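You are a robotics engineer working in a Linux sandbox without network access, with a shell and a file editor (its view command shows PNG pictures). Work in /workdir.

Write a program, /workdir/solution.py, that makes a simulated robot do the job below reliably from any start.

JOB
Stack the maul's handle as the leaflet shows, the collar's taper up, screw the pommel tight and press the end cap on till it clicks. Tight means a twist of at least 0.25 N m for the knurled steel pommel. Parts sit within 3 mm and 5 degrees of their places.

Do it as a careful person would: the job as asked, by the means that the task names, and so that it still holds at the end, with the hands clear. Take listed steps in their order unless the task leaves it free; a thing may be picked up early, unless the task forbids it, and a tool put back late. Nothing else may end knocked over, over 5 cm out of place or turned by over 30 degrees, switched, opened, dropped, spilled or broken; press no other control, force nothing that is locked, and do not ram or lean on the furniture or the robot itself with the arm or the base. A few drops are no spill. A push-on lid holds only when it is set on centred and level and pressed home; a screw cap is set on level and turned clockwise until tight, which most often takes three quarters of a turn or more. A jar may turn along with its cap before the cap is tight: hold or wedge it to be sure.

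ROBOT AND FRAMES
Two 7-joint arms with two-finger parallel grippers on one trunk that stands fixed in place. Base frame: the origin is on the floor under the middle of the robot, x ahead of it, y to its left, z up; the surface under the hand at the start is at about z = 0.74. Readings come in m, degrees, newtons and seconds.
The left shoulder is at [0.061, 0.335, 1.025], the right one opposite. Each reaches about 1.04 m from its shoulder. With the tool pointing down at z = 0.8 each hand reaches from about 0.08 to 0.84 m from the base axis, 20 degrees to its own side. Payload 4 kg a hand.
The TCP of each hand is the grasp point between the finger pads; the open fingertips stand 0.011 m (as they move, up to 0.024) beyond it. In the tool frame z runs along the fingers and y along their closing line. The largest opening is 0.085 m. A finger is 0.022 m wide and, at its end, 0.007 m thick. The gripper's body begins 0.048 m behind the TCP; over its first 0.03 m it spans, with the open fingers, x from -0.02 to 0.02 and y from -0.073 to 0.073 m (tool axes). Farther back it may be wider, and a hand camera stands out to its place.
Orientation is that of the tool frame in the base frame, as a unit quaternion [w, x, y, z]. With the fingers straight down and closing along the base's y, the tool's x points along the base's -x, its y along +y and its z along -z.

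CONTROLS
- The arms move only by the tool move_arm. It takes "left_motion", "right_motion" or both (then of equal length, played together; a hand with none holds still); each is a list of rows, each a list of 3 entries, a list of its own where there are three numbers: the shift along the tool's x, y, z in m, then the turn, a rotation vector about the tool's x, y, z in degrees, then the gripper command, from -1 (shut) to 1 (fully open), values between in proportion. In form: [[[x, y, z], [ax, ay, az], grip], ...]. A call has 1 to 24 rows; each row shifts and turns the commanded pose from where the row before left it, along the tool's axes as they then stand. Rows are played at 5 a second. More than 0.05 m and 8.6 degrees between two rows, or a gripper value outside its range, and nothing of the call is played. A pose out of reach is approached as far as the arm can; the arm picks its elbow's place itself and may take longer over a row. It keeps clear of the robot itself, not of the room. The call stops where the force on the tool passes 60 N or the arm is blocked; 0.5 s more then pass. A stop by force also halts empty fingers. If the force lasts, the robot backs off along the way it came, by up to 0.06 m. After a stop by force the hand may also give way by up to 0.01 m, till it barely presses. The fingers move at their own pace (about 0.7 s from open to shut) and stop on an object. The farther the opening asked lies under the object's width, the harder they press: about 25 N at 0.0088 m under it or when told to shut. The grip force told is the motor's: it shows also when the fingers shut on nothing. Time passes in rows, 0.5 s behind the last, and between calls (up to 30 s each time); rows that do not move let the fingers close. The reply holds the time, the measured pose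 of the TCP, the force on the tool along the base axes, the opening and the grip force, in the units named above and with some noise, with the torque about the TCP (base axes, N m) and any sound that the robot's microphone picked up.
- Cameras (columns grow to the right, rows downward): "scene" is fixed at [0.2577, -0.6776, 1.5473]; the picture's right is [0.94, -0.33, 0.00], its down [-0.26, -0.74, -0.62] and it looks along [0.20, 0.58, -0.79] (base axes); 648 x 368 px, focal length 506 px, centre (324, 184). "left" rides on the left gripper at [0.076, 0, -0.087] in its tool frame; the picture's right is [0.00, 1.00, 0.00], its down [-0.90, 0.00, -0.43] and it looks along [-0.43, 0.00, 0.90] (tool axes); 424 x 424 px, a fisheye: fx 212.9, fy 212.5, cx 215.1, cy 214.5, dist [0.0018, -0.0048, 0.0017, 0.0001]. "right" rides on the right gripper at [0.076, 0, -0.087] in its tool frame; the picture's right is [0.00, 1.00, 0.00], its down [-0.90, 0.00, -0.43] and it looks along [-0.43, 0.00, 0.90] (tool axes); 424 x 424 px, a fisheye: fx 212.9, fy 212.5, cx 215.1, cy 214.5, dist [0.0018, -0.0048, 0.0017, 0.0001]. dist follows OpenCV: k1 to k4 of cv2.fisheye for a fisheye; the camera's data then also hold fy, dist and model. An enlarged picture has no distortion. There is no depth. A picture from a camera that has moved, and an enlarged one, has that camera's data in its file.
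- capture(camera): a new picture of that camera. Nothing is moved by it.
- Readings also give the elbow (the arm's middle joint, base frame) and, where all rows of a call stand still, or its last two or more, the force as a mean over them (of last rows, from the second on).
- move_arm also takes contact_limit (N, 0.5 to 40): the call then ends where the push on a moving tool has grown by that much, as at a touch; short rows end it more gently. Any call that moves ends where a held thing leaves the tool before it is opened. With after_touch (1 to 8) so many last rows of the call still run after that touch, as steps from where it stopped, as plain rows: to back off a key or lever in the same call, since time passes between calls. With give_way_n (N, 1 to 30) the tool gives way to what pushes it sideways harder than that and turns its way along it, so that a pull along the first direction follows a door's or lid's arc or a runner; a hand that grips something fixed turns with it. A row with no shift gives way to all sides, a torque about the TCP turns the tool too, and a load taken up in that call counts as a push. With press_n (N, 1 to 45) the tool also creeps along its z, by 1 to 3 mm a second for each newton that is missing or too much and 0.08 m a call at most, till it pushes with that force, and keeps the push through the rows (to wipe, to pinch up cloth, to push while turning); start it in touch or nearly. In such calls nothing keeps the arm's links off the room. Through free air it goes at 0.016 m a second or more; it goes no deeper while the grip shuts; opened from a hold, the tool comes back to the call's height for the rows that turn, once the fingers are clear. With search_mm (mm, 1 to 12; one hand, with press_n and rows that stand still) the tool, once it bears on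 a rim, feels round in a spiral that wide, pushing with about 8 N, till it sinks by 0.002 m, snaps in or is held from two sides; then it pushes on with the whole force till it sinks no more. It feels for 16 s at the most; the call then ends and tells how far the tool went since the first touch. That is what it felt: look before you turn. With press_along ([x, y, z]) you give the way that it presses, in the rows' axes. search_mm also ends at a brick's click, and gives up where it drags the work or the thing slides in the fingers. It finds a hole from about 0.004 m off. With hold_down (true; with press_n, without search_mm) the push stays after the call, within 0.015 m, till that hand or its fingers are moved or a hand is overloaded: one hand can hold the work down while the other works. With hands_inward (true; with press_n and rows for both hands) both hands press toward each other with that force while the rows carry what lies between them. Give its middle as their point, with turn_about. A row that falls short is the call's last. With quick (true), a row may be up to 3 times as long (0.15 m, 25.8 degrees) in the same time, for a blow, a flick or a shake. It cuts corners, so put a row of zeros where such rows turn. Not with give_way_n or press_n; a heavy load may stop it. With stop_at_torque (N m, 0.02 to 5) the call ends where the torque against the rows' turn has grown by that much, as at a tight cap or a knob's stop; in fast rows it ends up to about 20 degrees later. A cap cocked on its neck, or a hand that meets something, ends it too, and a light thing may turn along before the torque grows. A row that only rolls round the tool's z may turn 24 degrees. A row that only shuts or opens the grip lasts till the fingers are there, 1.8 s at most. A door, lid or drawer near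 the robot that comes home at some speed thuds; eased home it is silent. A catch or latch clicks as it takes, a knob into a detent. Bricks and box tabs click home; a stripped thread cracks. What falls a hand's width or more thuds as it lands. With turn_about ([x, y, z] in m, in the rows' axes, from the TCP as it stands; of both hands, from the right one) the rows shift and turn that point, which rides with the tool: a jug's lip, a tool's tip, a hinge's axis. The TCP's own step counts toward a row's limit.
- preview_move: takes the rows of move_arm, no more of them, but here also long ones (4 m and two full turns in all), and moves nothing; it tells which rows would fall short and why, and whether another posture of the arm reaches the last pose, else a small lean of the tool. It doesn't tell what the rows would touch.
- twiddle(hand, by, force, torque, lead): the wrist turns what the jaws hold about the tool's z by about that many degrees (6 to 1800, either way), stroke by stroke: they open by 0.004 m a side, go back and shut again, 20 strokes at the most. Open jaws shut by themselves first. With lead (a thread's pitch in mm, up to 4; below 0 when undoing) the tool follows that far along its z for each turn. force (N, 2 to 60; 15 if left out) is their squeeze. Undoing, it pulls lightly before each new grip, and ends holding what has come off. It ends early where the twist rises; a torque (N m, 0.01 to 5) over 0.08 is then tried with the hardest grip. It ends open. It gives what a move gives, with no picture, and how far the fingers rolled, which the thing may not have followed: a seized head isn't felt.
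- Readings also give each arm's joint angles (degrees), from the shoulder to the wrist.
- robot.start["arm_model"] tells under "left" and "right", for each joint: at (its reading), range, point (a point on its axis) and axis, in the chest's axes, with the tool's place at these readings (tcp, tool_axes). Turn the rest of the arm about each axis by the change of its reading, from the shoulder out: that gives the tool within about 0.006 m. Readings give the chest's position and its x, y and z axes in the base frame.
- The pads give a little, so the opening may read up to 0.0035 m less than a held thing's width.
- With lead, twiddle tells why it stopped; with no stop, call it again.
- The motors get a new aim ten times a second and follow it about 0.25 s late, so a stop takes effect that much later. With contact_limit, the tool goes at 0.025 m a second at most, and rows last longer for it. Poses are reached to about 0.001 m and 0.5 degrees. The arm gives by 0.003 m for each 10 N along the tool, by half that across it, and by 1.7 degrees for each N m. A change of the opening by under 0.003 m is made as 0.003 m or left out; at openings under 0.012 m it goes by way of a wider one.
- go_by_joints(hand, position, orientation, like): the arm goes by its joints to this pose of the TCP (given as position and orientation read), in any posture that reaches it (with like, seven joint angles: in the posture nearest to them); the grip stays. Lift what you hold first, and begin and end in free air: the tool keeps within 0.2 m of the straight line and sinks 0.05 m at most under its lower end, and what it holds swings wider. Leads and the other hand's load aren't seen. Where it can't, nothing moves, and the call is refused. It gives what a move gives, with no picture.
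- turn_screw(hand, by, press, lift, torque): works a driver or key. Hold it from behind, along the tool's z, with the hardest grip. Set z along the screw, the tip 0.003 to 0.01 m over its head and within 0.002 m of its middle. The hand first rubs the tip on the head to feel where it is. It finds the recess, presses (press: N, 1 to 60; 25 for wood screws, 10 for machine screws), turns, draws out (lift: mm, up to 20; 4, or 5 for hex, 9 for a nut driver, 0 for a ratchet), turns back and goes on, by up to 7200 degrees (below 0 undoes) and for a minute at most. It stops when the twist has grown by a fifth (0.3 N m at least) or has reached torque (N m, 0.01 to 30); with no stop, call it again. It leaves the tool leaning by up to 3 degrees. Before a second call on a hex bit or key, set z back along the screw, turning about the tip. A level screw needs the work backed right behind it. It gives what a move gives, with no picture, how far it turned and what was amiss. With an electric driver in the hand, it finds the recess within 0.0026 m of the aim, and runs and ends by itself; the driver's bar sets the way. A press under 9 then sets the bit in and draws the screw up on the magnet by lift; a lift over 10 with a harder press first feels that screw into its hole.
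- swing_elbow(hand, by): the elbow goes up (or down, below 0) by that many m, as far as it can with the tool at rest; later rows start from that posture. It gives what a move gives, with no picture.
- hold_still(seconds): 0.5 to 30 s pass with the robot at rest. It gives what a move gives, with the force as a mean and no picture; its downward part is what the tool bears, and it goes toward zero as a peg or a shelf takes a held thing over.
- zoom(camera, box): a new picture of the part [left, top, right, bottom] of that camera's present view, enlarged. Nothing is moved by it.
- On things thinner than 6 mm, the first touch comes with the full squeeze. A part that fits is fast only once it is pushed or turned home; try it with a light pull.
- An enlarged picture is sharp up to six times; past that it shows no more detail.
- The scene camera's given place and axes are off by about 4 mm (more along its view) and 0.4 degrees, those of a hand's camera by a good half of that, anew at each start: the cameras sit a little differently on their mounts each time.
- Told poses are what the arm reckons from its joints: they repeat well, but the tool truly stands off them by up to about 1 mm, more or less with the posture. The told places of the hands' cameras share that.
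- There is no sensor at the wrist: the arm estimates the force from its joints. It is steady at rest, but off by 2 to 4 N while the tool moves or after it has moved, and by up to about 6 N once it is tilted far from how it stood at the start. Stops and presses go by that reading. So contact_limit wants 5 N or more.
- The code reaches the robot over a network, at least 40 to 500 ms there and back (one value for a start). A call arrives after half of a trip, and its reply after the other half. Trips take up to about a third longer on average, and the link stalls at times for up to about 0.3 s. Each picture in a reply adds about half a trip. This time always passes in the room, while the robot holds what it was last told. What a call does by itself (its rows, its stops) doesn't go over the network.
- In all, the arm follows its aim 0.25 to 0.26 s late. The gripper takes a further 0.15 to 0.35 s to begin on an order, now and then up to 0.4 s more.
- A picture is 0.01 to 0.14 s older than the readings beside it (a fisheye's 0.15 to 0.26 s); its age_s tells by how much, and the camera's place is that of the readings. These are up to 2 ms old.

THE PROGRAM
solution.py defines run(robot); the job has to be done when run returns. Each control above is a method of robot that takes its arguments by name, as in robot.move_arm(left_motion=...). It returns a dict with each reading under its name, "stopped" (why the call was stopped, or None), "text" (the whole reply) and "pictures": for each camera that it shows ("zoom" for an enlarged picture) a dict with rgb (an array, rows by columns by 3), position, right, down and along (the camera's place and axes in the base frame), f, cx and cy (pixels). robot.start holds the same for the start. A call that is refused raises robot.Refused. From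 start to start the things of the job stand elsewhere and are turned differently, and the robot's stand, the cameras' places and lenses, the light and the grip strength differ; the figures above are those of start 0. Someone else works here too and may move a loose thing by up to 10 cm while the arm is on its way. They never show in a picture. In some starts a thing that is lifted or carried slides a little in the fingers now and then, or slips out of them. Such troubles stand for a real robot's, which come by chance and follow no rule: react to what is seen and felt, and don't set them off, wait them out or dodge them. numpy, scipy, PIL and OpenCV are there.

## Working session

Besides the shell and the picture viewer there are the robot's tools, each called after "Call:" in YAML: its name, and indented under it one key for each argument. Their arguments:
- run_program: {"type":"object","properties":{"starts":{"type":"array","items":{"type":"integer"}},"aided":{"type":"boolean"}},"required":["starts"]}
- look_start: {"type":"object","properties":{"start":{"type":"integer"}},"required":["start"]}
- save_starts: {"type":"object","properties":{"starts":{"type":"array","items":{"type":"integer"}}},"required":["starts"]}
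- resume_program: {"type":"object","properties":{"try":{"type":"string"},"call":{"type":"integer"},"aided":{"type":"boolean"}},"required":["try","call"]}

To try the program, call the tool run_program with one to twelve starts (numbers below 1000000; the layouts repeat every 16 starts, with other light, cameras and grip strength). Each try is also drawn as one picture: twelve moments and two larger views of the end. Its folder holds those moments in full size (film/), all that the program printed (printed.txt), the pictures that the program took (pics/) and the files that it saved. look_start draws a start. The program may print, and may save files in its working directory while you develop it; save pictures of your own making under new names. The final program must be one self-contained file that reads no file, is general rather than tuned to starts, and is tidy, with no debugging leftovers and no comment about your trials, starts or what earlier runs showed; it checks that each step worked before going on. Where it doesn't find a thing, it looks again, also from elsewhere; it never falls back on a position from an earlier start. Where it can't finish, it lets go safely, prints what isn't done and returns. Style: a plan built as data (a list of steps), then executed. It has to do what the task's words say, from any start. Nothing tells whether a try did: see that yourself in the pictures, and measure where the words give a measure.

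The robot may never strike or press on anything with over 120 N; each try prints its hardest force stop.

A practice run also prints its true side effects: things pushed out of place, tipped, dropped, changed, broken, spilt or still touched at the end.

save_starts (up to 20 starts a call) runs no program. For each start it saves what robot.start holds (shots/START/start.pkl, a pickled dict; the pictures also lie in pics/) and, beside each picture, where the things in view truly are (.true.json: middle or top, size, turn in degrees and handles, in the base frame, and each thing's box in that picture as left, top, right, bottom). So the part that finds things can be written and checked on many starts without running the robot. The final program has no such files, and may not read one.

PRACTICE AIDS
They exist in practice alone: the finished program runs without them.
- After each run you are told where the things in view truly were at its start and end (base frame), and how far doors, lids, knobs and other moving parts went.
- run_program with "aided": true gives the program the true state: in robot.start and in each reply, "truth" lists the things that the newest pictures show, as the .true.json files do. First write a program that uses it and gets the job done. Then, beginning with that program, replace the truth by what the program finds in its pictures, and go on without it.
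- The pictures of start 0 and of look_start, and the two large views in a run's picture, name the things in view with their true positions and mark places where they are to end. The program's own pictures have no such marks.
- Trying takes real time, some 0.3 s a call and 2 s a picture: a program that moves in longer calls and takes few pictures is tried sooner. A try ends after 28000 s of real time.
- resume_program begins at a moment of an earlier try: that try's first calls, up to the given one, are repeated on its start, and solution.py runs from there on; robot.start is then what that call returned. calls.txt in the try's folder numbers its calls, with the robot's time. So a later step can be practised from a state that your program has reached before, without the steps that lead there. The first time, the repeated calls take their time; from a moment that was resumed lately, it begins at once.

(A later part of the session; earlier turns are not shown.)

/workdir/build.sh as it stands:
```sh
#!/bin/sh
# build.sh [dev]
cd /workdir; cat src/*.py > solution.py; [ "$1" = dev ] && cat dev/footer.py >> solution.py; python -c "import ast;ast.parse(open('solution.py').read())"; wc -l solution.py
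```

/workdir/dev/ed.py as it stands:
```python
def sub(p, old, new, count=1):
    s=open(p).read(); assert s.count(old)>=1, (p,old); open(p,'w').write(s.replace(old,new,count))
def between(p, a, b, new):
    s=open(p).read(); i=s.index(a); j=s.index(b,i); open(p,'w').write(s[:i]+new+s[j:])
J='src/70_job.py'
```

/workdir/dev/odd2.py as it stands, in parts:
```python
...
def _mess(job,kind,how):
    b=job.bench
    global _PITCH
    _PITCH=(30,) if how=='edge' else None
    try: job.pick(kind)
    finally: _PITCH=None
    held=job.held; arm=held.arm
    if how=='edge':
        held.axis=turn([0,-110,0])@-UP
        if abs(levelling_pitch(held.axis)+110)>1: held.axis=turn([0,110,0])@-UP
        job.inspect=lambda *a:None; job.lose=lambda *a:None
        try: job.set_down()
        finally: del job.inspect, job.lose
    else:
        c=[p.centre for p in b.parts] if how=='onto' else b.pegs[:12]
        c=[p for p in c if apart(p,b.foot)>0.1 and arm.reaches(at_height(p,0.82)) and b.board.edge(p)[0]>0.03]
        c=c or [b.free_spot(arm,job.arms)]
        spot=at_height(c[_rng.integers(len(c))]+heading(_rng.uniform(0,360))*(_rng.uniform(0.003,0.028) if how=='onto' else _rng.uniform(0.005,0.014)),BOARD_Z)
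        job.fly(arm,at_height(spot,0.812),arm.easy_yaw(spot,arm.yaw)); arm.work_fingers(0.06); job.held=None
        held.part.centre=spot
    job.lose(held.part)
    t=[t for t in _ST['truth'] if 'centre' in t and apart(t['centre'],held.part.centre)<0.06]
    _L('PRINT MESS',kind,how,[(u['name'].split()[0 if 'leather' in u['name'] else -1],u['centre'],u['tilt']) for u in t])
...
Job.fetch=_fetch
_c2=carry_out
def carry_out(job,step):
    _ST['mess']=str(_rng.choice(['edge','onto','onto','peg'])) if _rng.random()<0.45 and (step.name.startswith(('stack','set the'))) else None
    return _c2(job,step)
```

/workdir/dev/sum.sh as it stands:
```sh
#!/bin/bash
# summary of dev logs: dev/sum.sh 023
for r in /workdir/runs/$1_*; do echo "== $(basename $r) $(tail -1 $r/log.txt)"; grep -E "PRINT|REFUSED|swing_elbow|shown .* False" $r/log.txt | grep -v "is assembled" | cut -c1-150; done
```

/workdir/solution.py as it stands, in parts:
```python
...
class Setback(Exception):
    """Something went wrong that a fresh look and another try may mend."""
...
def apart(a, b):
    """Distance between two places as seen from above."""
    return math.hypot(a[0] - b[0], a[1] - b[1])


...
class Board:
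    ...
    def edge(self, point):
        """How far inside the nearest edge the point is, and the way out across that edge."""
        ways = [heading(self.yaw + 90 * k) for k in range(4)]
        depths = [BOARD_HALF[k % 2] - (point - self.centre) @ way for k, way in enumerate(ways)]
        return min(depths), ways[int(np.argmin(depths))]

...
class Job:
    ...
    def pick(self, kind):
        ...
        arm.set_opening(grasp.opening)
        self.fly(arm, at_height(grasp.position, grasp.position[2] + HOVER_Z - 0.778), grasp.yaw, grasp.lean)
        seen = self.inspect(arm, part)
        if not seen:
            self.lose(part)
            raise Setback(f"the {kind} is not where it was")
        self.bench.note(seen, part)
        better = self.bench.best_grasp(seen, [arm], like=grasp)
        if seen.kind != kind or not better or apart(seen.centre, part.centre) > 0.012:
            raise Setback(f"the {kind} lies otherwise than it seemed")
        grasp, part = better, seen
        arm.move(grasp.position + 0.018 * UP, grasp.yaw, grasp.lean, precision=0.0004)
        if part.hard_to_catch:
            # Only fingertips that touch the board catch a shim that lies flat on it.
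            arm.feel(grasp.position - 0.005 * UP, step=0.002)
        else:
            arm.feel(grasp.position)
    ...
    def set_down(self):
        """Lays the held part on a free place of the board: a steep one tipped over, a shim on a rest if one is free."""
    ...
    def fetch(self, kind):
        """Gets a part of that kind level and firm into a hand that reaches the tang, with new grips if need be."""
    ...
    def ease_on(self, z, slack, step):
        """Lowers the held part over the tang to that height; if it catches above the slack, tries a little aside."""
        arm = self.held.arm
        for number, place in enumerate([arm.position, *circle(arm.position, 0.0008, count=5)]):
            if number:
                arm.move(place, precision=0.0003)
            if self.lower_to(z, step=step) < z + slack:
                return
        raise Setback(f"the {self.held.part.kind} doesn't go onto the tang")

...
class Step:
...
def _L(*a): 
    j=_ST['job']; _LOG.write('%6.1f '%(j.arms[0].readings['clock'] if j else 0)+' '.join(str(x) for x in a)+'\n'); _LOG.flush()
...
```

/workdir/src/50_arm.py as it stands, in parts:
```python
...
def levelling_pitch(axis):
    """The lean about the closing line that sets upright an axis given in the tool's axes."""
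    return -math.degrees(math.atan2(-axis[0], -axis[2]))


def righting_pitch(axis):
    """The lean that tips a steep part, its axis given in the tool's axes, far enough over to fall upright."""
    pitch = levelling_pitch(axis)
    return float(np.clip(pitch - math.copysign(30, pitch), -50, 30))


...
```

```bash
cd /workdir && dev/sum.sh 044 | cut -c1-200; echo; awk '/stack part 1/{f=1} f' runs/044_start58/log.txt | grep -v " id \| odd \|posture" | cut -c1-190 | head -70
```

```text
== 044_start58 1109.5 elbows (-0.47, 0.5149) board [504.0, 114.0] cpu 126.151218913 pics 114
  97.2    swing_elbow right None  z 0.813 F [2.4, 0.1, -2.4] o 0.0411 [-0.3, 39.2, -11.0, 111.9, -33.4, 42.8, 131.9] 
 120.2 PRINT MESS collar edge [('collar', [0.415, -0.142, 0.76], 180)]
 216.4 PRINT stack part 1 (collar): the collar doesn't come to lie level
 230.6 PRINT stack part 1 (collar): the left arm was stopped: stopped in row 1 (left hand): the held thing left the tool; the commanded pose is now th
 346.7 PRINT stack part 1 (collar): the collar doesn't come to lie level
 434.6 PRINT stack part 1 (collar): the left arm was stopped: stopped in row 6 (left hand): the held thing left the tool; the commanded pose is now th
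 536.1 PRINT stack part 1 (collar): the collar doesn't come to lie level
 579.8 PRINT stack part 1 (collar): the left arm was stopped: stopped in row 1 (left hand): the held thing left the tool; the commanded pose is now th
 683.8 PRINT stack part 1 (collar): the collar doesn't come to lie level
 769.0 PRINT stack part 1 (collar): the right arm was stopped: stopped in row 11 (right hand): the held thing left the tool; the commanded pose is now
 880.6 PRINT stack part 1 (collar): the collar doesn't come to lie level
 982.8 PRINT stack part 1 (collar): the collar doesn't come to lie level
 999.6 PRINT stack part 1 (collar): the left arm was stopped: stopped in row 1 (left hand): the held thing left the tool; the commanded pose is now th
1103.9 PRINT stack part 1 (collar): the collar doesn't come to lie level
1103.9 PRINT Stopped at 'stack part 1 (collar)': 12 tries failed
1103.9 PRINT Not done: stack part 1 (collar); stack part 2 (black); stack part 3 (red); stack part 4 (shim); stack part 5 (orange); stack part 6 (crea
== 044_start59  961.2 elbows (-0.3821, 0.354) board [500.0, 30.0] cpu 65.10856529 pics 126
 254.0 PRINT MESS orange onto [('orange', [0.473, -0.056, 0.764], 19), ('red', [0.452, -0.039, 0.758], 0)]
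 266.4 PRINT stack part 5 (orange): the orange is not where it was
 330.1 PRINT MESS cream onto [('shim', [0.478, -0.201, 0.763], 0), ('cream', [0.491, -0.221, 0.767], 30)]
 401.4 PRINT MESS orange onto [('orange', [0.504, 0.015, 0.766], 26), ('cap', [0.502, 0.033, 0.76], 0), ('board', [0.5, 0.03, 0.753], 0)]
 561.6 PRINT MESS shim onto [('shim', [0.371, -0.021, 0.768], 0), ('pommel', [0.372, -0.032, 0.76], 0)]
 580.5 PRINT stack part 9 (shim): the right arm was stopped: stopped in row 9 (right hand): the held thing left the tool; the commanded pose is now th
== 044_start60 1101.8 elbows (-0.3779, 0.3492) board [456.0, -36.0] cpu 81.058594538 pics 149
 106.0 PRINT stack part 1 (collar): the right arm was stopped: stopped in row 8 (right hand): the held thing left the tool; the commanded pose is now 
 170.7 PRINT MESS black peg [('black', [0.564, 0.091, 0.761], 12)]
 201.7 PRINT stack part 2 (black): the black is not where it was
 254.9 PRINT MESS red onto [('shim', [0.425, -0.265, 0.763], 0), ('red', [0.403, -0.272, 0.766], 30)]
 325.8 PRINT MESS shim edge [('shim', [0.433, 0.064, 0.755], 0)]
 421.0 PRINT MESS cream onto [('cream', [0.535, -0.155, 0.764], 19), ('black', [0.557, -0.14, 0.758], 0)]
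 500.5 PRINT MESS orange edge [('orange', [0.534, -0.228, 0.771], 90)]
 592.4 PRINT MESS cream onto [('cream', [0.375, -0.284, 0.765], 20), ('red', [0.4, -0.272, 0.758], 0)]
 681.7 PRINT stack part 10 (red): the red is not where it was
 747.5 PRINT MESS black edge [('black', [0.55, -0.112, 0.758], 0)]
 812.5 PRINT MESS pommel edge [('pommel', [0.35, 0.035, 0.76], 0)]
1065.5 PRINT MESS cap onto [('cap', [0.5, -0.106, 0.76], 0)]
== 044_start61  646.8 elbows (-0.4771, 0.3441) board [458.0, -204.0] cpu 44.153368178 pics 86
 107.1 PRINT MESS collar onto [('collar', [0.368, 0.088, 0.766], 17), ('cream', [0.402, 0.079, 0.759], 0)]
 181.5 PRINT MESS black onto [('black', [0.41, 0.052, 0.764], 26), ('cream', [0.402, 0.079, 0.759], 0)]
 256.4 PRINT MESS red peg [('red', [0.56, -0.23, 0.769], 0), ('orange', [0.56, -0.222, 0.759], 0)]
 318.4 PRINT MESS shim onto [('shim', [0.431, -0.434, 0.763], 0), ('shim', [0.426, -0.429, 0.768], 8)]
 365.9 PRINT stack part 4 (shim): the shim doesn't go onto the tang
 388.2 PRINT stack part 4 (shim): the shim doesn't go onto the tang
 412.6 PRINT stack part 4 (shim): the shim doesn't go onto the tang
 437.6 PRINT stack part 4 (shim): the shim doesn't go onto the tang
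 459.8 PRINT stack part 4 (shim): the shim doesn't go onto the tang
 483.0 PRINT stack part 4 (shim): the shim doesn't go onto the tang
 508.0 PRINT stack part 4 (shim): the shim doesn't go onto the tang
 533.4 PRINT stack part 4 (shim): the shim doesn't go onto the tang
 558.5 PRINT stack part 4 (shim): the shim doesn't go onto the tang
 583.1 PRINT stack part 4 (shim): the shim doesn't go onto the tang
 608.3 PRINT stack part 4 (shim): the shim doesn't go onto the tang
 633.7 PRINT stack part 4 (shim): the shim doesn't go onto the tang
 633.7 PRINT Stopped at 'stack part 4 (shim)': 12 tries failed
 633.7 PRINT Not done: stack part 4 (shim); stack part 5 (orange); stack part 6 (cream); stack part 7 (orange); stack part 8 (cream); stack part 9 (sh

  83.0 STEP stack part 1 (collar)
  83.0   choose collar [393.8, -76.4, 760.7] right 298 30.0 False
  87.8   inspected ('collar', 0, 0.89, 'true brass collar err [-0.5, 0.6, 1.8] tilt 0')
  95.4   picked collar 0.0411 [-5.6, 0.0, 18.8]
  97.2    swing_elbow right None  z 0.813 F [2.4, 0.1, -2.4] o 0.0411 [-0.3, 39.2, -11.0, 111.9, -33.4, 42.8, 131.9] 
 120.2 PRINT MESS collar edge [('collar', [0.415, -0.142, 0.76], 180)]
 120.2   choose collar [415.3, -142.2, 760.5] right 209 0.0 True
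 125.6   inspected ('collar', 179, 0.82, 'true brass collar err [0.1, 0.6, -0.5] tilt 180')
 133.2   picked collar 0.0417 [0.1, 0.0, 18.6]
 145.6   inspected ('collar', 179, 0.83, 'true brass collar err [-0.9, -0.6, -0.2] tilt 180')
 145.6   choose collar [384.1, -90.6, 759.8] left 62 30.0 False
 156.4   inspected ('collar', 180, 0.9, 'true brass collar err [0.6, -0.6, -1.6] tilt 180')
 164.4   picked collar 0.0408 [-6.9, -0.0, 21.7]
 181.8   inspected ('collar', 179, 0.8, 'true brass collar err [-0.5, -1.6, 1.3] tilt 180')
 181.8   choose collar [364.5, -96.6, 761.3] left 55 30.0 False
 192.0   inspected ('collar', 180, 0.89, 'true brass collar err [1.4, -0.4, -2.2] tilt 180')
 198.5   picked collar 0.0417 [-7.6, -0.0, 22.5]
 216.4   inspected ('collar', 179, 0.8, 'true brass collar err [-1.2, -0.3, -0.7] tilt 180')
 216.4 PRINT stack part 1 (collar): the collar doesn't come to lie level
 216.4   choose collar [354.8, -102.3, 759.3] left 234 30.0 False
 222.0   inspected ('collar', 180, 0.89, 'true brass collar err [0.2, -0.9, -1.0] tilt 180')
 229.4    move_arm left stopped in row 1 (left hand): the held thing left the tool; the comman  z 0.816 F [-0.9, 0.9, -0.7] o 0.0304
 230.6 PRINT stack part 1 (collar): the left arm was stopped: stopped in row 1 (left hand): the held thing left the tool; the commanded pose is now the measured one
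 241.1   choose collar [356.7, -109.4, 760.5] right 277 0.0 True
 245.0   inspected ('collar', 178, 0.82, 'true brass collar err [0.3, 0.1, 0.3] tilt 180')
 252.7   picked collar 0.0408 [-0.4, -0.0, 18.1]
 269.0   inspected ('collar', 179, 0.84, 'true brass collar err [-0.9, -0.2, -0.3] tilt 180')
 269.0   choose collar [383.1, -71.2, 759.7] left 58 30.0 False
 275.5    go_by_joints left None  z 1.1002 F [-0.1, -1.4, 0.8] o 0.0541 [4.6, 6.7, 0.1, 89.3, 0.1, 84.1, 55.2] 
 285.5   inspected ('collar', 180, 0.88, 'true brass collar err [0.1, -0.4, -1.4] tilt 180')
 293.5   picked collar 0.0405 [-6.9, 0.0, 21.0]
 310.8   inspected ('collar', 179, 0.81, 'true brass collar err [-0.9, -1.1, -0.3] tilt 180')
 310.8   choose collar [366.1, -76.1, 759.7] left 57 30.0 False
 321.2   inspected ('collar', 180, 0.9, 'true brass collar err [1.0, -0.7, -1.6] tilt 180')
 328.1   picked collar 0.0408 [-6.1, 0.0, 21.5]
 346.7   inspected ('collar', 179, 0.81, 'true brass collar err [-0.8, -1.1, -0.5] tilt 180')
 346.7 PRINT stack part 1 (collar): the collar doesn't come to lie level
 346.7   choose collar [367.2, -78.1, 759.5] left 227 30.0 False
 352.7   inspected ('collar', 168, 0.83, 'true brass collar err [-1.6, -1.2, 0.1] tilt 180')
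 361.5   picked collar 0.0408 [-5.8, 0.0, 20.4]
 374.9   inspected ('collar', 180, 0.8, 'true brass collar err [-0.5, -1.4, 1.0] tilt 180')
 374.9   choose collar [361.5, -78.4, 761.0] right 300 30.0 False
 386.4   inspected ('collar', 179, 0.9, 'true brass collar err [0.6, -0.2, -0.0] tilt 180')
 394.0   picked collar 0.0411 [-5.8, 0.0, 20.7]
 411.4   inspected ('collar', 179, 0.82, 'true brass collar err [-1.4, -0.7, -0.6] tilt 180')
 411.4   choose collar [365.6, -49.7, 759.4] left 58 30.0 False
 423.3   inspected ('collar', 180, 0.9, 'true brass collar err [0.4, -1.3, -1.5] tilt 180')
 431.8   picked collar 0.0411 [-6.3, -0.0, 22.0]
 433.0    move_arm left stopped in row 6 (left hand): the held thing left the tool; the comman thud z 1.0007 F [0.2, 0.3, -0.2] o 0.0
 434.6 PRINT stack part 1 (collar): the left arm was stopped: stopped in row 6 (left hand): the held thing left the tool; the commanded pose is now the measured one
 439.0   choose collar [392.1, -44.6, 760.3] left 76 0.0 True
 443.5   inspected ('collar', 180, 0.81, 'true brass collar err [-0.1, 0.4, -0.7] tilt 180')
 451.4   picked collar 0.042 [0.6, 0.0, 18.7]
 466.6   inspected ('collar', 179, 0.75, 'true brass collar err [0.2, 0.2, 0.3] tilt 180')
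 466.6   choose collar [379.2, 7.2, 760.3] left 209 30.0 False
 472.4   inspected ('collar', 175, 0.87, 'true brass collar err [-1.6, -1.1, -0.4] tilt 180')
 479.8   picked collar 0.042 [-5.5, 0.0, 20.7]
 492.6   inspected ('collar', 180, 0.8, 'true brass collar err [1.8, -0.7, 0.7] tilt 180')
 492.6   choose collar [352.8, -7.7, 760.7] left 55 30.0 False
 503.4   inspected ('collar', 180, 0.89, 'true brass collar err [0.8, -0.6, -2.4] tilt 180')
 512.2   picked collar 0.042 [-8.1, -0.0, 21.7]
 529.4   inspected None
 536.1 PRINT stack part 1 (collar): the collar doesn't come to lie level
 536.1   choose collar [351.6, -5.5, 760.3] left 130 0.0 True
 540.9   inspected ('collar', 179, 0.81, 'true brass collar err [-0.5, -0.7, -0.8] tilt 180')
 549.4   picked collar 0.042 [0.2, -0.0, 18.1]
 564.1   inspected ('collar', 179, 0.8, 'true brass collar err [0.0, 0.3, -0.9] tilt 180')
 564.1   choose collar [367.0, -48.7, 759.1] left 239 30.0 False
 570.0   inspected ('collar', 175, 0.88, 'true brass collar err [-0.8, -0.6, -1.3] tilt 180')
 578.1   picked collar 0.0408 [-7.1, -0.0, 20.9]
```

```bash
cd /workdir && awk '/STEP stack part 4/{f=1} f' runs/044_start61/log.txt | grep -v "posture" | cut -c1-190 | head -70
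```

```text
 290.9 STEP stack part 4 (shim)
 290.9   choose shim [428.6, -65.0, 763.4] right 91 0.0 True
 296.9   #64 id ('shim', 0, {'collar': 0.34, 'shim': 1.13, 'pommel': 0.14, 'cream': 0.22})  [429.0, -66.0] true brass shim err [0.5, -1.0, 0.5] tilt 0
 296.9   #64 odd ['shim'] ('shim', 3, 0.8, np.float64(1.3)) [429.0, -65.0] true brass shim err [0.5, 0.1, -1.6] tilt 0
 296.9   inspected ('shim', 0, 0.78, 'true brass shim err [0.5, -1.0, 0.5] tilt 0')
 304.6   picked shim 0.0329 [0.4, -0.0, 18.8]
 318.4   #66 id ('shim', 0, {'collar': 0.26, 'shim': 0.6})  [427.0, -432.0] true brass shim err [-0.4, -1.0, -4.5] tilt 8
 318.4   #67 odd ['orange', 'shim'] ('shim', 10, 0.9, np.float64(1.51)) [433.0, -438.0] true brass shim err [-0.4, -1.0, -2.3] tilt 8
 318.4   #68 odd ['orange'] None [306.0, -547.0] true brass shim err [-119.8, -118.2, -5.0] tilt 8
 318.4   #69 odd ['orange'] None [616.0, -544.0] true orange err [130.2, -32.2, 4.0] tilt 0
 318.4   #70 odd ['orange'] None [260.0, -600.0] true brass shim err [-170.8, -166.2, 0.0] tilt 0
 318.4   #71 odd ['orange'] None [266.0, -568.0] true brass shim err [-159.8, -139.2, -5.0] tilt 8
 318.4 PRINT MESS shim onto [('shim', [0.431, -0.434, 0.763], 0), ('shim', [0.426, -0.429, 0.768], 8)]
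 318.4   choose shim [425.6, -430.0, 763.5] right 135 0.0 True
 333.3   #72 id ('shim', 0, {'collar': 0.26, 'shim': 0.93})  [427.0, -431.0] true brass shim err [-0.3, 0.3, -4.5] tilt 8
 333.3   #72 odd ['shim'] ('shim', 6, 0.79, np.float64(1.29)) [426.0, -430.0] true brass shim err [-0.3, 0.1, -2.9] tilt 8
 333.3   inspected ('shim', 0, 0.62, 'true brass shim err [-0.3, 0.3, -4.5] tilt 8')
 340.6   picked shim 0.0319 [0.2, 0.0, 18.7]
 346.4   #73 maul 0.58 tilt 0.2 [479.6, -1.2, 850.8] true maul head err [1.6, -0.2, -0.2] tilt 0
 346.4   #73 maul 0.58 tilt 0.2 [479.6, -1.2, 850.8] true maul head err [1.6, -0.2, -0.2] tilt 0
 349.6   lined [-0.4, -0.6, 16.0] 6.9 miss [0.3, -0.2]
 349.6    move_arm right stopped in row 3 (right hand): the force on the tool changed by as muc  z 0.9672 F [1.0, 1.7, 2.5] o 0.0319
 350.8   lowered 931.0 949.9 [1.0, 1.7, 2.5]
 351.6    move_arm right stopped in row 3 (right hand): the force on the tool changed by as muc  z 0.9673 F [-0.3, 1.6, 1.8] o 0.0319
 352.9   lowered 931.0 950.0 [-0.3, 1.6, 1.8]
 355.4    move_arm right stopped in row 3 (right hand): the force on the tool changed by as muc  z 0.9672 F [-1.3, 1.9, 2.1] o 0.0319
 356.7   lowered 931.0 949.9 [-1.3, 1.9, 2.1]
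 359.2    move_arm right stopped in row 3 (right hand): the force on the tool changed by as muc  z 0.9673 F [0.3, 0.0, 2.0] o 0.0319
 360.4   lowered 931.0 950.0 [0.3, 0.0, 2.0]
 362.2    move_arm right stopped in row 3 (right hand): the force on the tool changed by as muc  z 0.9672 F [2.2, 2.4, 2.4] o 0.0319
 363.5   lowered 931.0 949.9 [2.2, 2.4, 2.4]
 364.6    move_arm right stopped in row 3 (right hand): the force on the tool changed by as muc  z 0.9671 F [0.2, 1.5, 3.0] o 0.0319
 365.9   lowered 931.0 949.8 [0.2, 1.5, 3.0]
 365.9 PRINT stack part 4 (shim): the shim doesn't go onto the tang
 367.2   #74 maul 0.57 tilt 0.1 [479.6, -1.1, 850.6] true maul head err [1.6, -0.1, -0.4] tilt 0
 367.2   #74 maul 0.57 tilt 0.1 [479.6, -1.1, 850.6] true maul head err [1.6, -0.1, -0.4] tilt 0
 370.4   lined [0.8, -0.5, 15.1] 7.3 miss [-0.3, 0.1]
 370.4    move_arm right stopped in row 3 (right hand): the force on the tool changed by as muc  z 0.9672 F [-1.6, 2.0, 3.0] o 0.0319
 371.7   lowered 931.0 950.6 [-1.6, 2.0, 3.0]
 374.3    move_arm right stopped in row 3 (right hand): the force on the tool changed by as muc  z 0.9674 F [-1.8, 1.1, 2.4] o 0.0319
 375.6   lowered 931.0 950.8 [-1.8, 1.1, 2.4]
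 378.1    move_arm right stopped in row 3 (right hand): the force on the tool changed by as muc  z 0.9673 F [1.0, 0.9, 2.9] o 0.0316
 379.3   lowered 931.0 950.7 [1.0, 0.9, 2.9]
 381.0    move_arm right stopped in row 3 (right hand): the force on the tool changed by as muc  z 0.9674 F [-0.7, 1.5, 1.9] o 0.0316
 382.3   lowered 931.0 950.8 [-0.7, 1.5, 1.9]
 384.9    move_arm right stopped in row 3 (right hand): the force on the tool changed by as muc  z 0.9674 F [1.0, 1.9, 1.3] o 0.0316
 386.1   lowered 931.0 950.8 [1.0, 1.9, 1.3]
 387.0    move_arm right stopped in row 3 (right hand): the force on the tool changed by as muc  z 0.9672 F [0.4, 1.4, 2.9] o 0.0316
 388.2   lowered 931.0 950.6 [0.4, 1.4, 2.9]
 388.2 PRINT stack part 4 (shim): the shim doesn't go onto the tang
 389.7   #75 maul 0.58 tilt 0.2 [479.4, -1.3, 850.5] true maul head err [1.4, -0.3, -0.5] tilt 0
 389.7   #75 maul 0.58 tilt 0.2 [479.4, -1.3, 850.5] true maul head err [1.4, -0.3, -0.5] tilt 0
 392.0   lined [1.1, -0.6, 14.4] 7.8 miss [0.1, -0.0]
 392.0    move_arm right stopped in row 3 (right hand): the force on the tool changed by as muc  z 0.9671 F [-1.3, 1.1, 3.2] o 0.0316
 393.3   lowered 931.0 951.1 [-1.3, 1.1, 3.2]
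 395.9    move_arm right stopped in row 3 (right hand): the force on the tool changed by as muc  z 0.9672 F [-1.6, 1.5, 2.7] o 0.0316
 397.2   lowered 931.0 951.2 [-1.6, 1.5, 2.7]
 399.7    move_arm right stopped in row 2 (right hand): the force on the tool changed by as muc  z 0.9674 F [-2.1, 0.2, 3.9] o 0.0316
 400.9   lowered 931.0 951.4 [-2.1, 0.2, 3.9]
 403.5    move_arm right stopped in row 3 (right hand): the force on the tool changed by as muc  z 0.9674 F [-3.5, 0.7, 2.7] o 0.0316
 404.8   lowered 931.0 951.4 [-3.5, 0.7, 2.7]
 407.4    move_arm right stopped in row 3 (right hand): the force on the tool changed by as muc  z 0.967 F [-3.5, 2.2, 3.3] o 0.0316
 408.7   lowered 931.0 951.0 [-3.5, 2.2, 3.3]
 411.3    move_arm right stopped in row 3 (right hand): the force on the tool changed by as muc  z 0.9673 F [-2.0, 2.6, 1.6] o 0.0316
 412.6   lowered 931.0 951.3 [-2.0, 2.6, 1.6]
 412.6 PRINT stack part 4 (shim): the shim doesn't go onto the tang
 414.1   #76 maul 0.58 tilt 0.0 [479.6, -1.4, 850.4] true maul head err [0.6, -0.4, -0.6] tilt 0
 414.1   #76 maul 0.58 tilt 0.0 [479.6, -1.4, 850.4] true maul head err [0.6, -0.4, -0.6] tilt 0
 417.2   lined [1.8, -0.4, 14.3] 8.2 miss [0.3, 0.5]
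 417.2    move_arm right stopped in row 2 (right hand): the force on the tool changed by as muc  z 0.9671 F [-0.2, 1.7, 2.0] o 0.0316
```

```bash
cd /workdir && python - <<'EOF'
exec(open('dev/ed.py').read())
sub('src/50_arm.py','''    """The lean that tips a steep part, its axis given in the tool's axes, far enough over to fall upright."""
    pitch = levelling_pitch(axis)
    return float(np.clip(pitch - math.copysign(30, pitch), -50, 30))''','''    """The lean that tips a steep part (axis in the tool's axes) over to fall upright, or a flipped one on edge."""
    pitch = levelling_pitch(axis)
    return float(np.clip(pitch - math.copysign(40, pitch), -60, 30))''')
sub(J,'''        raise Setback(f"the {self.held.part.kind} doesn't go onto the tang")''','''        self.held.direct = False
        raise Setback(f"the {self.held.part.kind} doesn't go onto the tang")''')
sub(J,'''        if seen.kind != kind or not better or apart(seen.centre, part.centre) > 0.012:''','''        if seen.kind != kind or not better or apart(seen.centre, part.centre) > 0.012 or seen.axis @ part.axis < 0:''')
s=open('dev/odd2.py').read()
s=s[:s.index('_c2=carry_out')]+'''_c2=carry_out
def carry_out(job,step):
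    _ST['mess']='edge' if step.name.startswith('x') else None
    return _c2(job,step)
def _x(job,kind):
    job.fetch(kind); _L('PRINT fetched',kind); job.held.direct=False; job.set_down()
PLAN=PLAN[:8]+[Step('x '+k,_x,(k,)) for k in ('collar','cap','orange','collar','cap')]
TRIES=4
'''
s=s.replace("""        try: job.set_down()
        finally: del job.inspect, job.lose""","""        global righting_pitch
        _rp=righting_pitch; righting_pitch=lambda a:-52.0
        try: job.set_down()
        finally: del job.inspect, job.lose; righting_pitch=_rp""")
open('dev/odd3.py','w').write(s)
EOF
./build.sh dev; cat dev/odd3.py >> solution.py
```

```text
1790 solution.py
```

Call:
run_program:
  starts: [58,62,63]
  aided: true

```text
start 58: the program ran to its end; ended at 383 s after 209 calls; force stops 0; side effects: none; picture: runs/045_start58/film.png
truly, at the start (base frame, m): maul head middle [0.414, 0.161, 0.851], turned 95.0 degrees; brass collar middle [0.394, -0.076, 0.76], turned -137.0 degrees; black leather washer middle [0.661, 0.428, 0.758], turned -15.0 degrees; red leather washer middle [0.448, 0.0, 0.758], turned 61.0 degrees; brass shim middle [0.475, -0.115, 0.763], turned -90.0 degrees; orange leather washer middle [0.67, 0.223, 0.759], turned -113.0 degrees; cream leather washer middle [0.385, 0.274, 0.759], turned 47.0 degrees; orange leather washer middle [0.617, -0.181, 0.759], turned -91.0 degrees; cream leather washer middle [0.521, 0.323, 0.759], turned 72.0 degrees; brass shim middle [0.475, 0.255, 0.763], turned -90.0 degrees; red leather washer middle [0.552, 0.385, 0.758], turned -135.0 degrees; black leather washer middle [0.595, 0.013, 0.758], turned -15.0 degrees; knurled steel pommel middle [0.555, 0.071, 0.76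], turned 92.0 degrees; brass end cap middle [0.446, 0.093, 0.76], turned 156.0 degrees; maul board middle [0.505, 0.115, 0.753], turned -90.0 degrees
truly, at the end (base frame, m): maul head middle [0.414, 0.161, 0.851], turned 95.0 degrees; brass collar middle [0.454, -0.206, 0.76], turned -87.0 degrees; black leather washer middle [0.661, 0.428, 0.758], turned -15.0 degrees; red leather washer middle [0.448, 0.0, 0.758], turned 61.0 degrees; brass shim middle [0.475, -0.115, 0.763], turned -90.0 degrees; orange leather washer middle [0.67, 0.223, 0.759], turned -113.0 degrees; cream leather washer middle [0.385, 0.274, 0.759], turned 47.0 degrees; orange leather washer middle [0.617, -0.181, 0.759], turned -91.0 degrees; cream leather washer middle [0.521, 0.323, 0.759], turned 72.0 degrees; brass shim middle [0.475, 0.255, 0.763], turned -90.0 degrees; red leather washer middle [0.552, 0.385, 0.758], turned -135.0 degrees; black leather washer middle [0.595, 0.013, 0.758], turned -15.0 degrees; knurled steel pommel middle [0.555, 0.071, 0.76], turned 92.0 degrees; brass end cap middle [0.503, 0.027, 0.76], turned -68.0 degrees
x collar: the collar lies otherwise than it seemed
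x collar: the collar lies otherwise than it seemed
x collar: the collar doesn't come to lie level
x cap: the cap lies otherwise than it seemed
x cap: the cap lies otherwise than it seemed
x cap: the cap lies otherwise than it seemed
x cap: the cap lies otherwise than it seemed
Stopped at 'x cap': 4 tries failed
Not done: x cap; x orange; x collar; x cap

start 62: the program ran to its end; ended at 523 s after 294 calls; force stops 0; side effects: none; picture: runs/045_start62/film.png
truly, at the start (base frame, m): maul head middle [0.51, 0.069, 0.851], turned -141.0 degrees; brass collar middle [0.555, -0.247, 0.76], turned 88.0 degrees; black leather washer middle [0.676, 0.186, 0.758], turned -85.0 degrees; red leather washer middle [0.408, 0.064, 0.758], turned 148.0 degrees; brass shim middle [0.479, -0.199, 0.763], turned -90.0 degrees; orange leather washer middle [0.639, 0.086, 0.759], turned 104.0 degrees; cream leather washer middle [0.329, -0.111, 0.754], turned 129.0 degrees; orange leather washer middle [0.455, -0.255, 0.759], turned -71.0 degrees; cream leather washer middle [0.421, 0.287, 0.759], turned 69.0 degrees; brass shim middle [0.481, 0.171, 0.763], turned -90.0 degrees; red leather washer middle [0.549, -0.058, 0.758], turned 88.0 degrees; black leather washer middle [0.673, -0.116, 0.758], turned -11.0 degrees; knurled steel pommel middle [0.453, -0.027, 0.76], turned -1.0 degrees; brass end cap middle [0.388, 0.138, 0.76], turned -137.0 degrees; maul board middle [0.51, 0.031, 0.753], turned -90.0 degrees
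truly, at the end (base frame, m): maul head middle [0.51, 0.069, 0.851], turned -141.0 degrees; brass collar middle [0.51, -0.288, 0.76], turned -69.0 degrees; black leather washer middle [0.676, 0.186, 0.758], turned -85.0 degrees; red leather washer middle [0.408, 0.064, 0.758], turned 148.0 degrees; brass shim middle [0.479, -0.199, 0.763], turned -90.0 degrees; orange leather washer middle [0.631, -0.008, 0.771], turned -26.0 degrees; cream leather washer middle [0.329, -0.111, 0.754], turned 129.0 degrees; orange leather washer middle [0.41, -0.278, 0.759], turned -70.0 degrees; cream leather washer middle [0.421, 0.287, 0.759], turned 69.0 degrees; brass shim middle [0.481, 0.171, 0.763], turned -90.0 degrees; red leather washer middle [0.549, -0.058, 0.758], turned 88.0 degrees; black leather washer middle [0.673, -0.116, 0.758], turned -11.0 degrees; knurled steel pommel middle [0.453, -0.027, 0.76], turned -1.0 degrees; brass end cap middle [0.38, 0.134, 0.76], turned 61.0 degrees; maul board middle [0.51, 0.031, 0.753], turned -90.0 degrees; yellow duster middle [0.662, 0.559, 0.763], its own corners [[0.771, 0.585, 0.742], [0.677, 0.569, 0.74], [0.585, 0.468, 0.741], [0.682, 0.588, 0.802]], 20% lying open
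x collar: the right arm was stopped: stopped in row 6 (right hand): the held thing left the tool; the commande
x cap: the right arm was stopped: stopped in row 1 (right hand): the held thing left the tool; the commanded p
x collar: the collar lies otherwise than it seemed
x collar: the right arm was stopped: stopped in row 1 (right hand): the held thing left the tool; the commande
x collar: the collar lies otherwise than it seemed
x cap: the cap lies otherwise than it seemed
x cap: the cap lies otherwise than it seemed
The maul is assembled.

start 63: the program ran to its end; ended at 358 s after 212 calls; force stops 0; side effects: none; picture: runs/045_start63/film.png
truly, at the start (base frame, m): maul head middle [0.481, -0.046, 0.851], turned 8.0 degrees; brass collar middle [0.393, -0.338, 0.76], turned -107.0 degrees; black leather washer middle [0.579, 0.29, 0.758], turned -115.0 degrees; red leather washer middle [0.295, 0.034, 0.758], turned 94.0 degrees; brass shim middle [0.413, -0.252, 0.763], turned -90.0 degrees; orange leather washer middle [0.581, -0.16, 0.759], turned 107.0 degrees; cream leather washer middle [0.32, -0.079, 0.759], turned 30.0 degrees; orange leather washer middle [0.505, -0.236, 0.759], turned -7.0 degrees; cream leather washer middle [0.402, 0.25, 0.759], turned 167.0 degrees; brass shim middle [0.416, 0.118, 0.763], turned -90.0 degrees; red leather washer middle [0.414, 0.061, 0.758], turned 130.0 degrees; black leather washer middle [0.509, 0.091, 0.758], turned -8.0 degrees; knurled steel pommel middle [0.348, 0.038, 0.76], turned 73.0 degrees; brass end cap middle [0.351, 0.094, 0.76], turned 150.0 degrees; maul board middle [0.445, -0.022, 0.753], turned -90.0 degrees; maul leaflet middle [0.794, 0.079, 0.873],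 turned -96.0 degrees
truly, at the end (base frame, m): maul head middle [0.481, -0.046, 0.851], turned 8.0 degrees; brass collar middle [0.324, -0.212, 0.76], turned 179.0 degrees; black leather washer middle [0.579, 0.29, 0.758], turned -115.0 degrees; red leather washer middle [0.295, 0.034, 0.758], turned 94.0 degrees; brass shim middle [0.413, -0.252, 0.763], turned -90.0 degrees; orange leather washer middle [0.581, -0.16, 0.759], turned 107.0 degrees; cream leather washer middle [0.32, -0.079, 0.759], turned 30.0 degrees; orange leather washer middle [0.505, -0.236, 0.759], turned -7.0 degrees; cream leather washer middle [0.402, 0.25, 0.759], turned 167.0 degrees; brass shim middle [0.416, 0.118, 0.763], turned -90.0 degrees; red leather washer middle [0.414, 0.061, 0.758], turned 130.0 degrees; black leather washer middle [0.509, 0.091, 0.758], turned -8.0 degrees; knurled steel pommel middle [0.348, 0.038, 0.76], turned 73.0 degrees; brass end cap middle [0.339, 0.173, 0.76], turned 107.0 degrees; yellow duster middle [0.612, 0.509, 0.763], its own corners [[0.721, 0.535, 0.742], [0.627, 0.519, 0.74], [0.535, 0.418, 0.741], [0.632, 0.538, 0.802]], 20% lying open
x collar: the collar lies otherwise than it seemed
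x collar: the left arm fell short
x collar: the left arm fell short
x cap: the cap is not where it was
x cap: the cap is not where it was
x cap: the cap lies otherwise than it seemed
x cap: the cap lies otherwise than it seemed
Stopped at 'x cap': 4 tries failed
Not done: x cap; x orange; x collar; x cap
```

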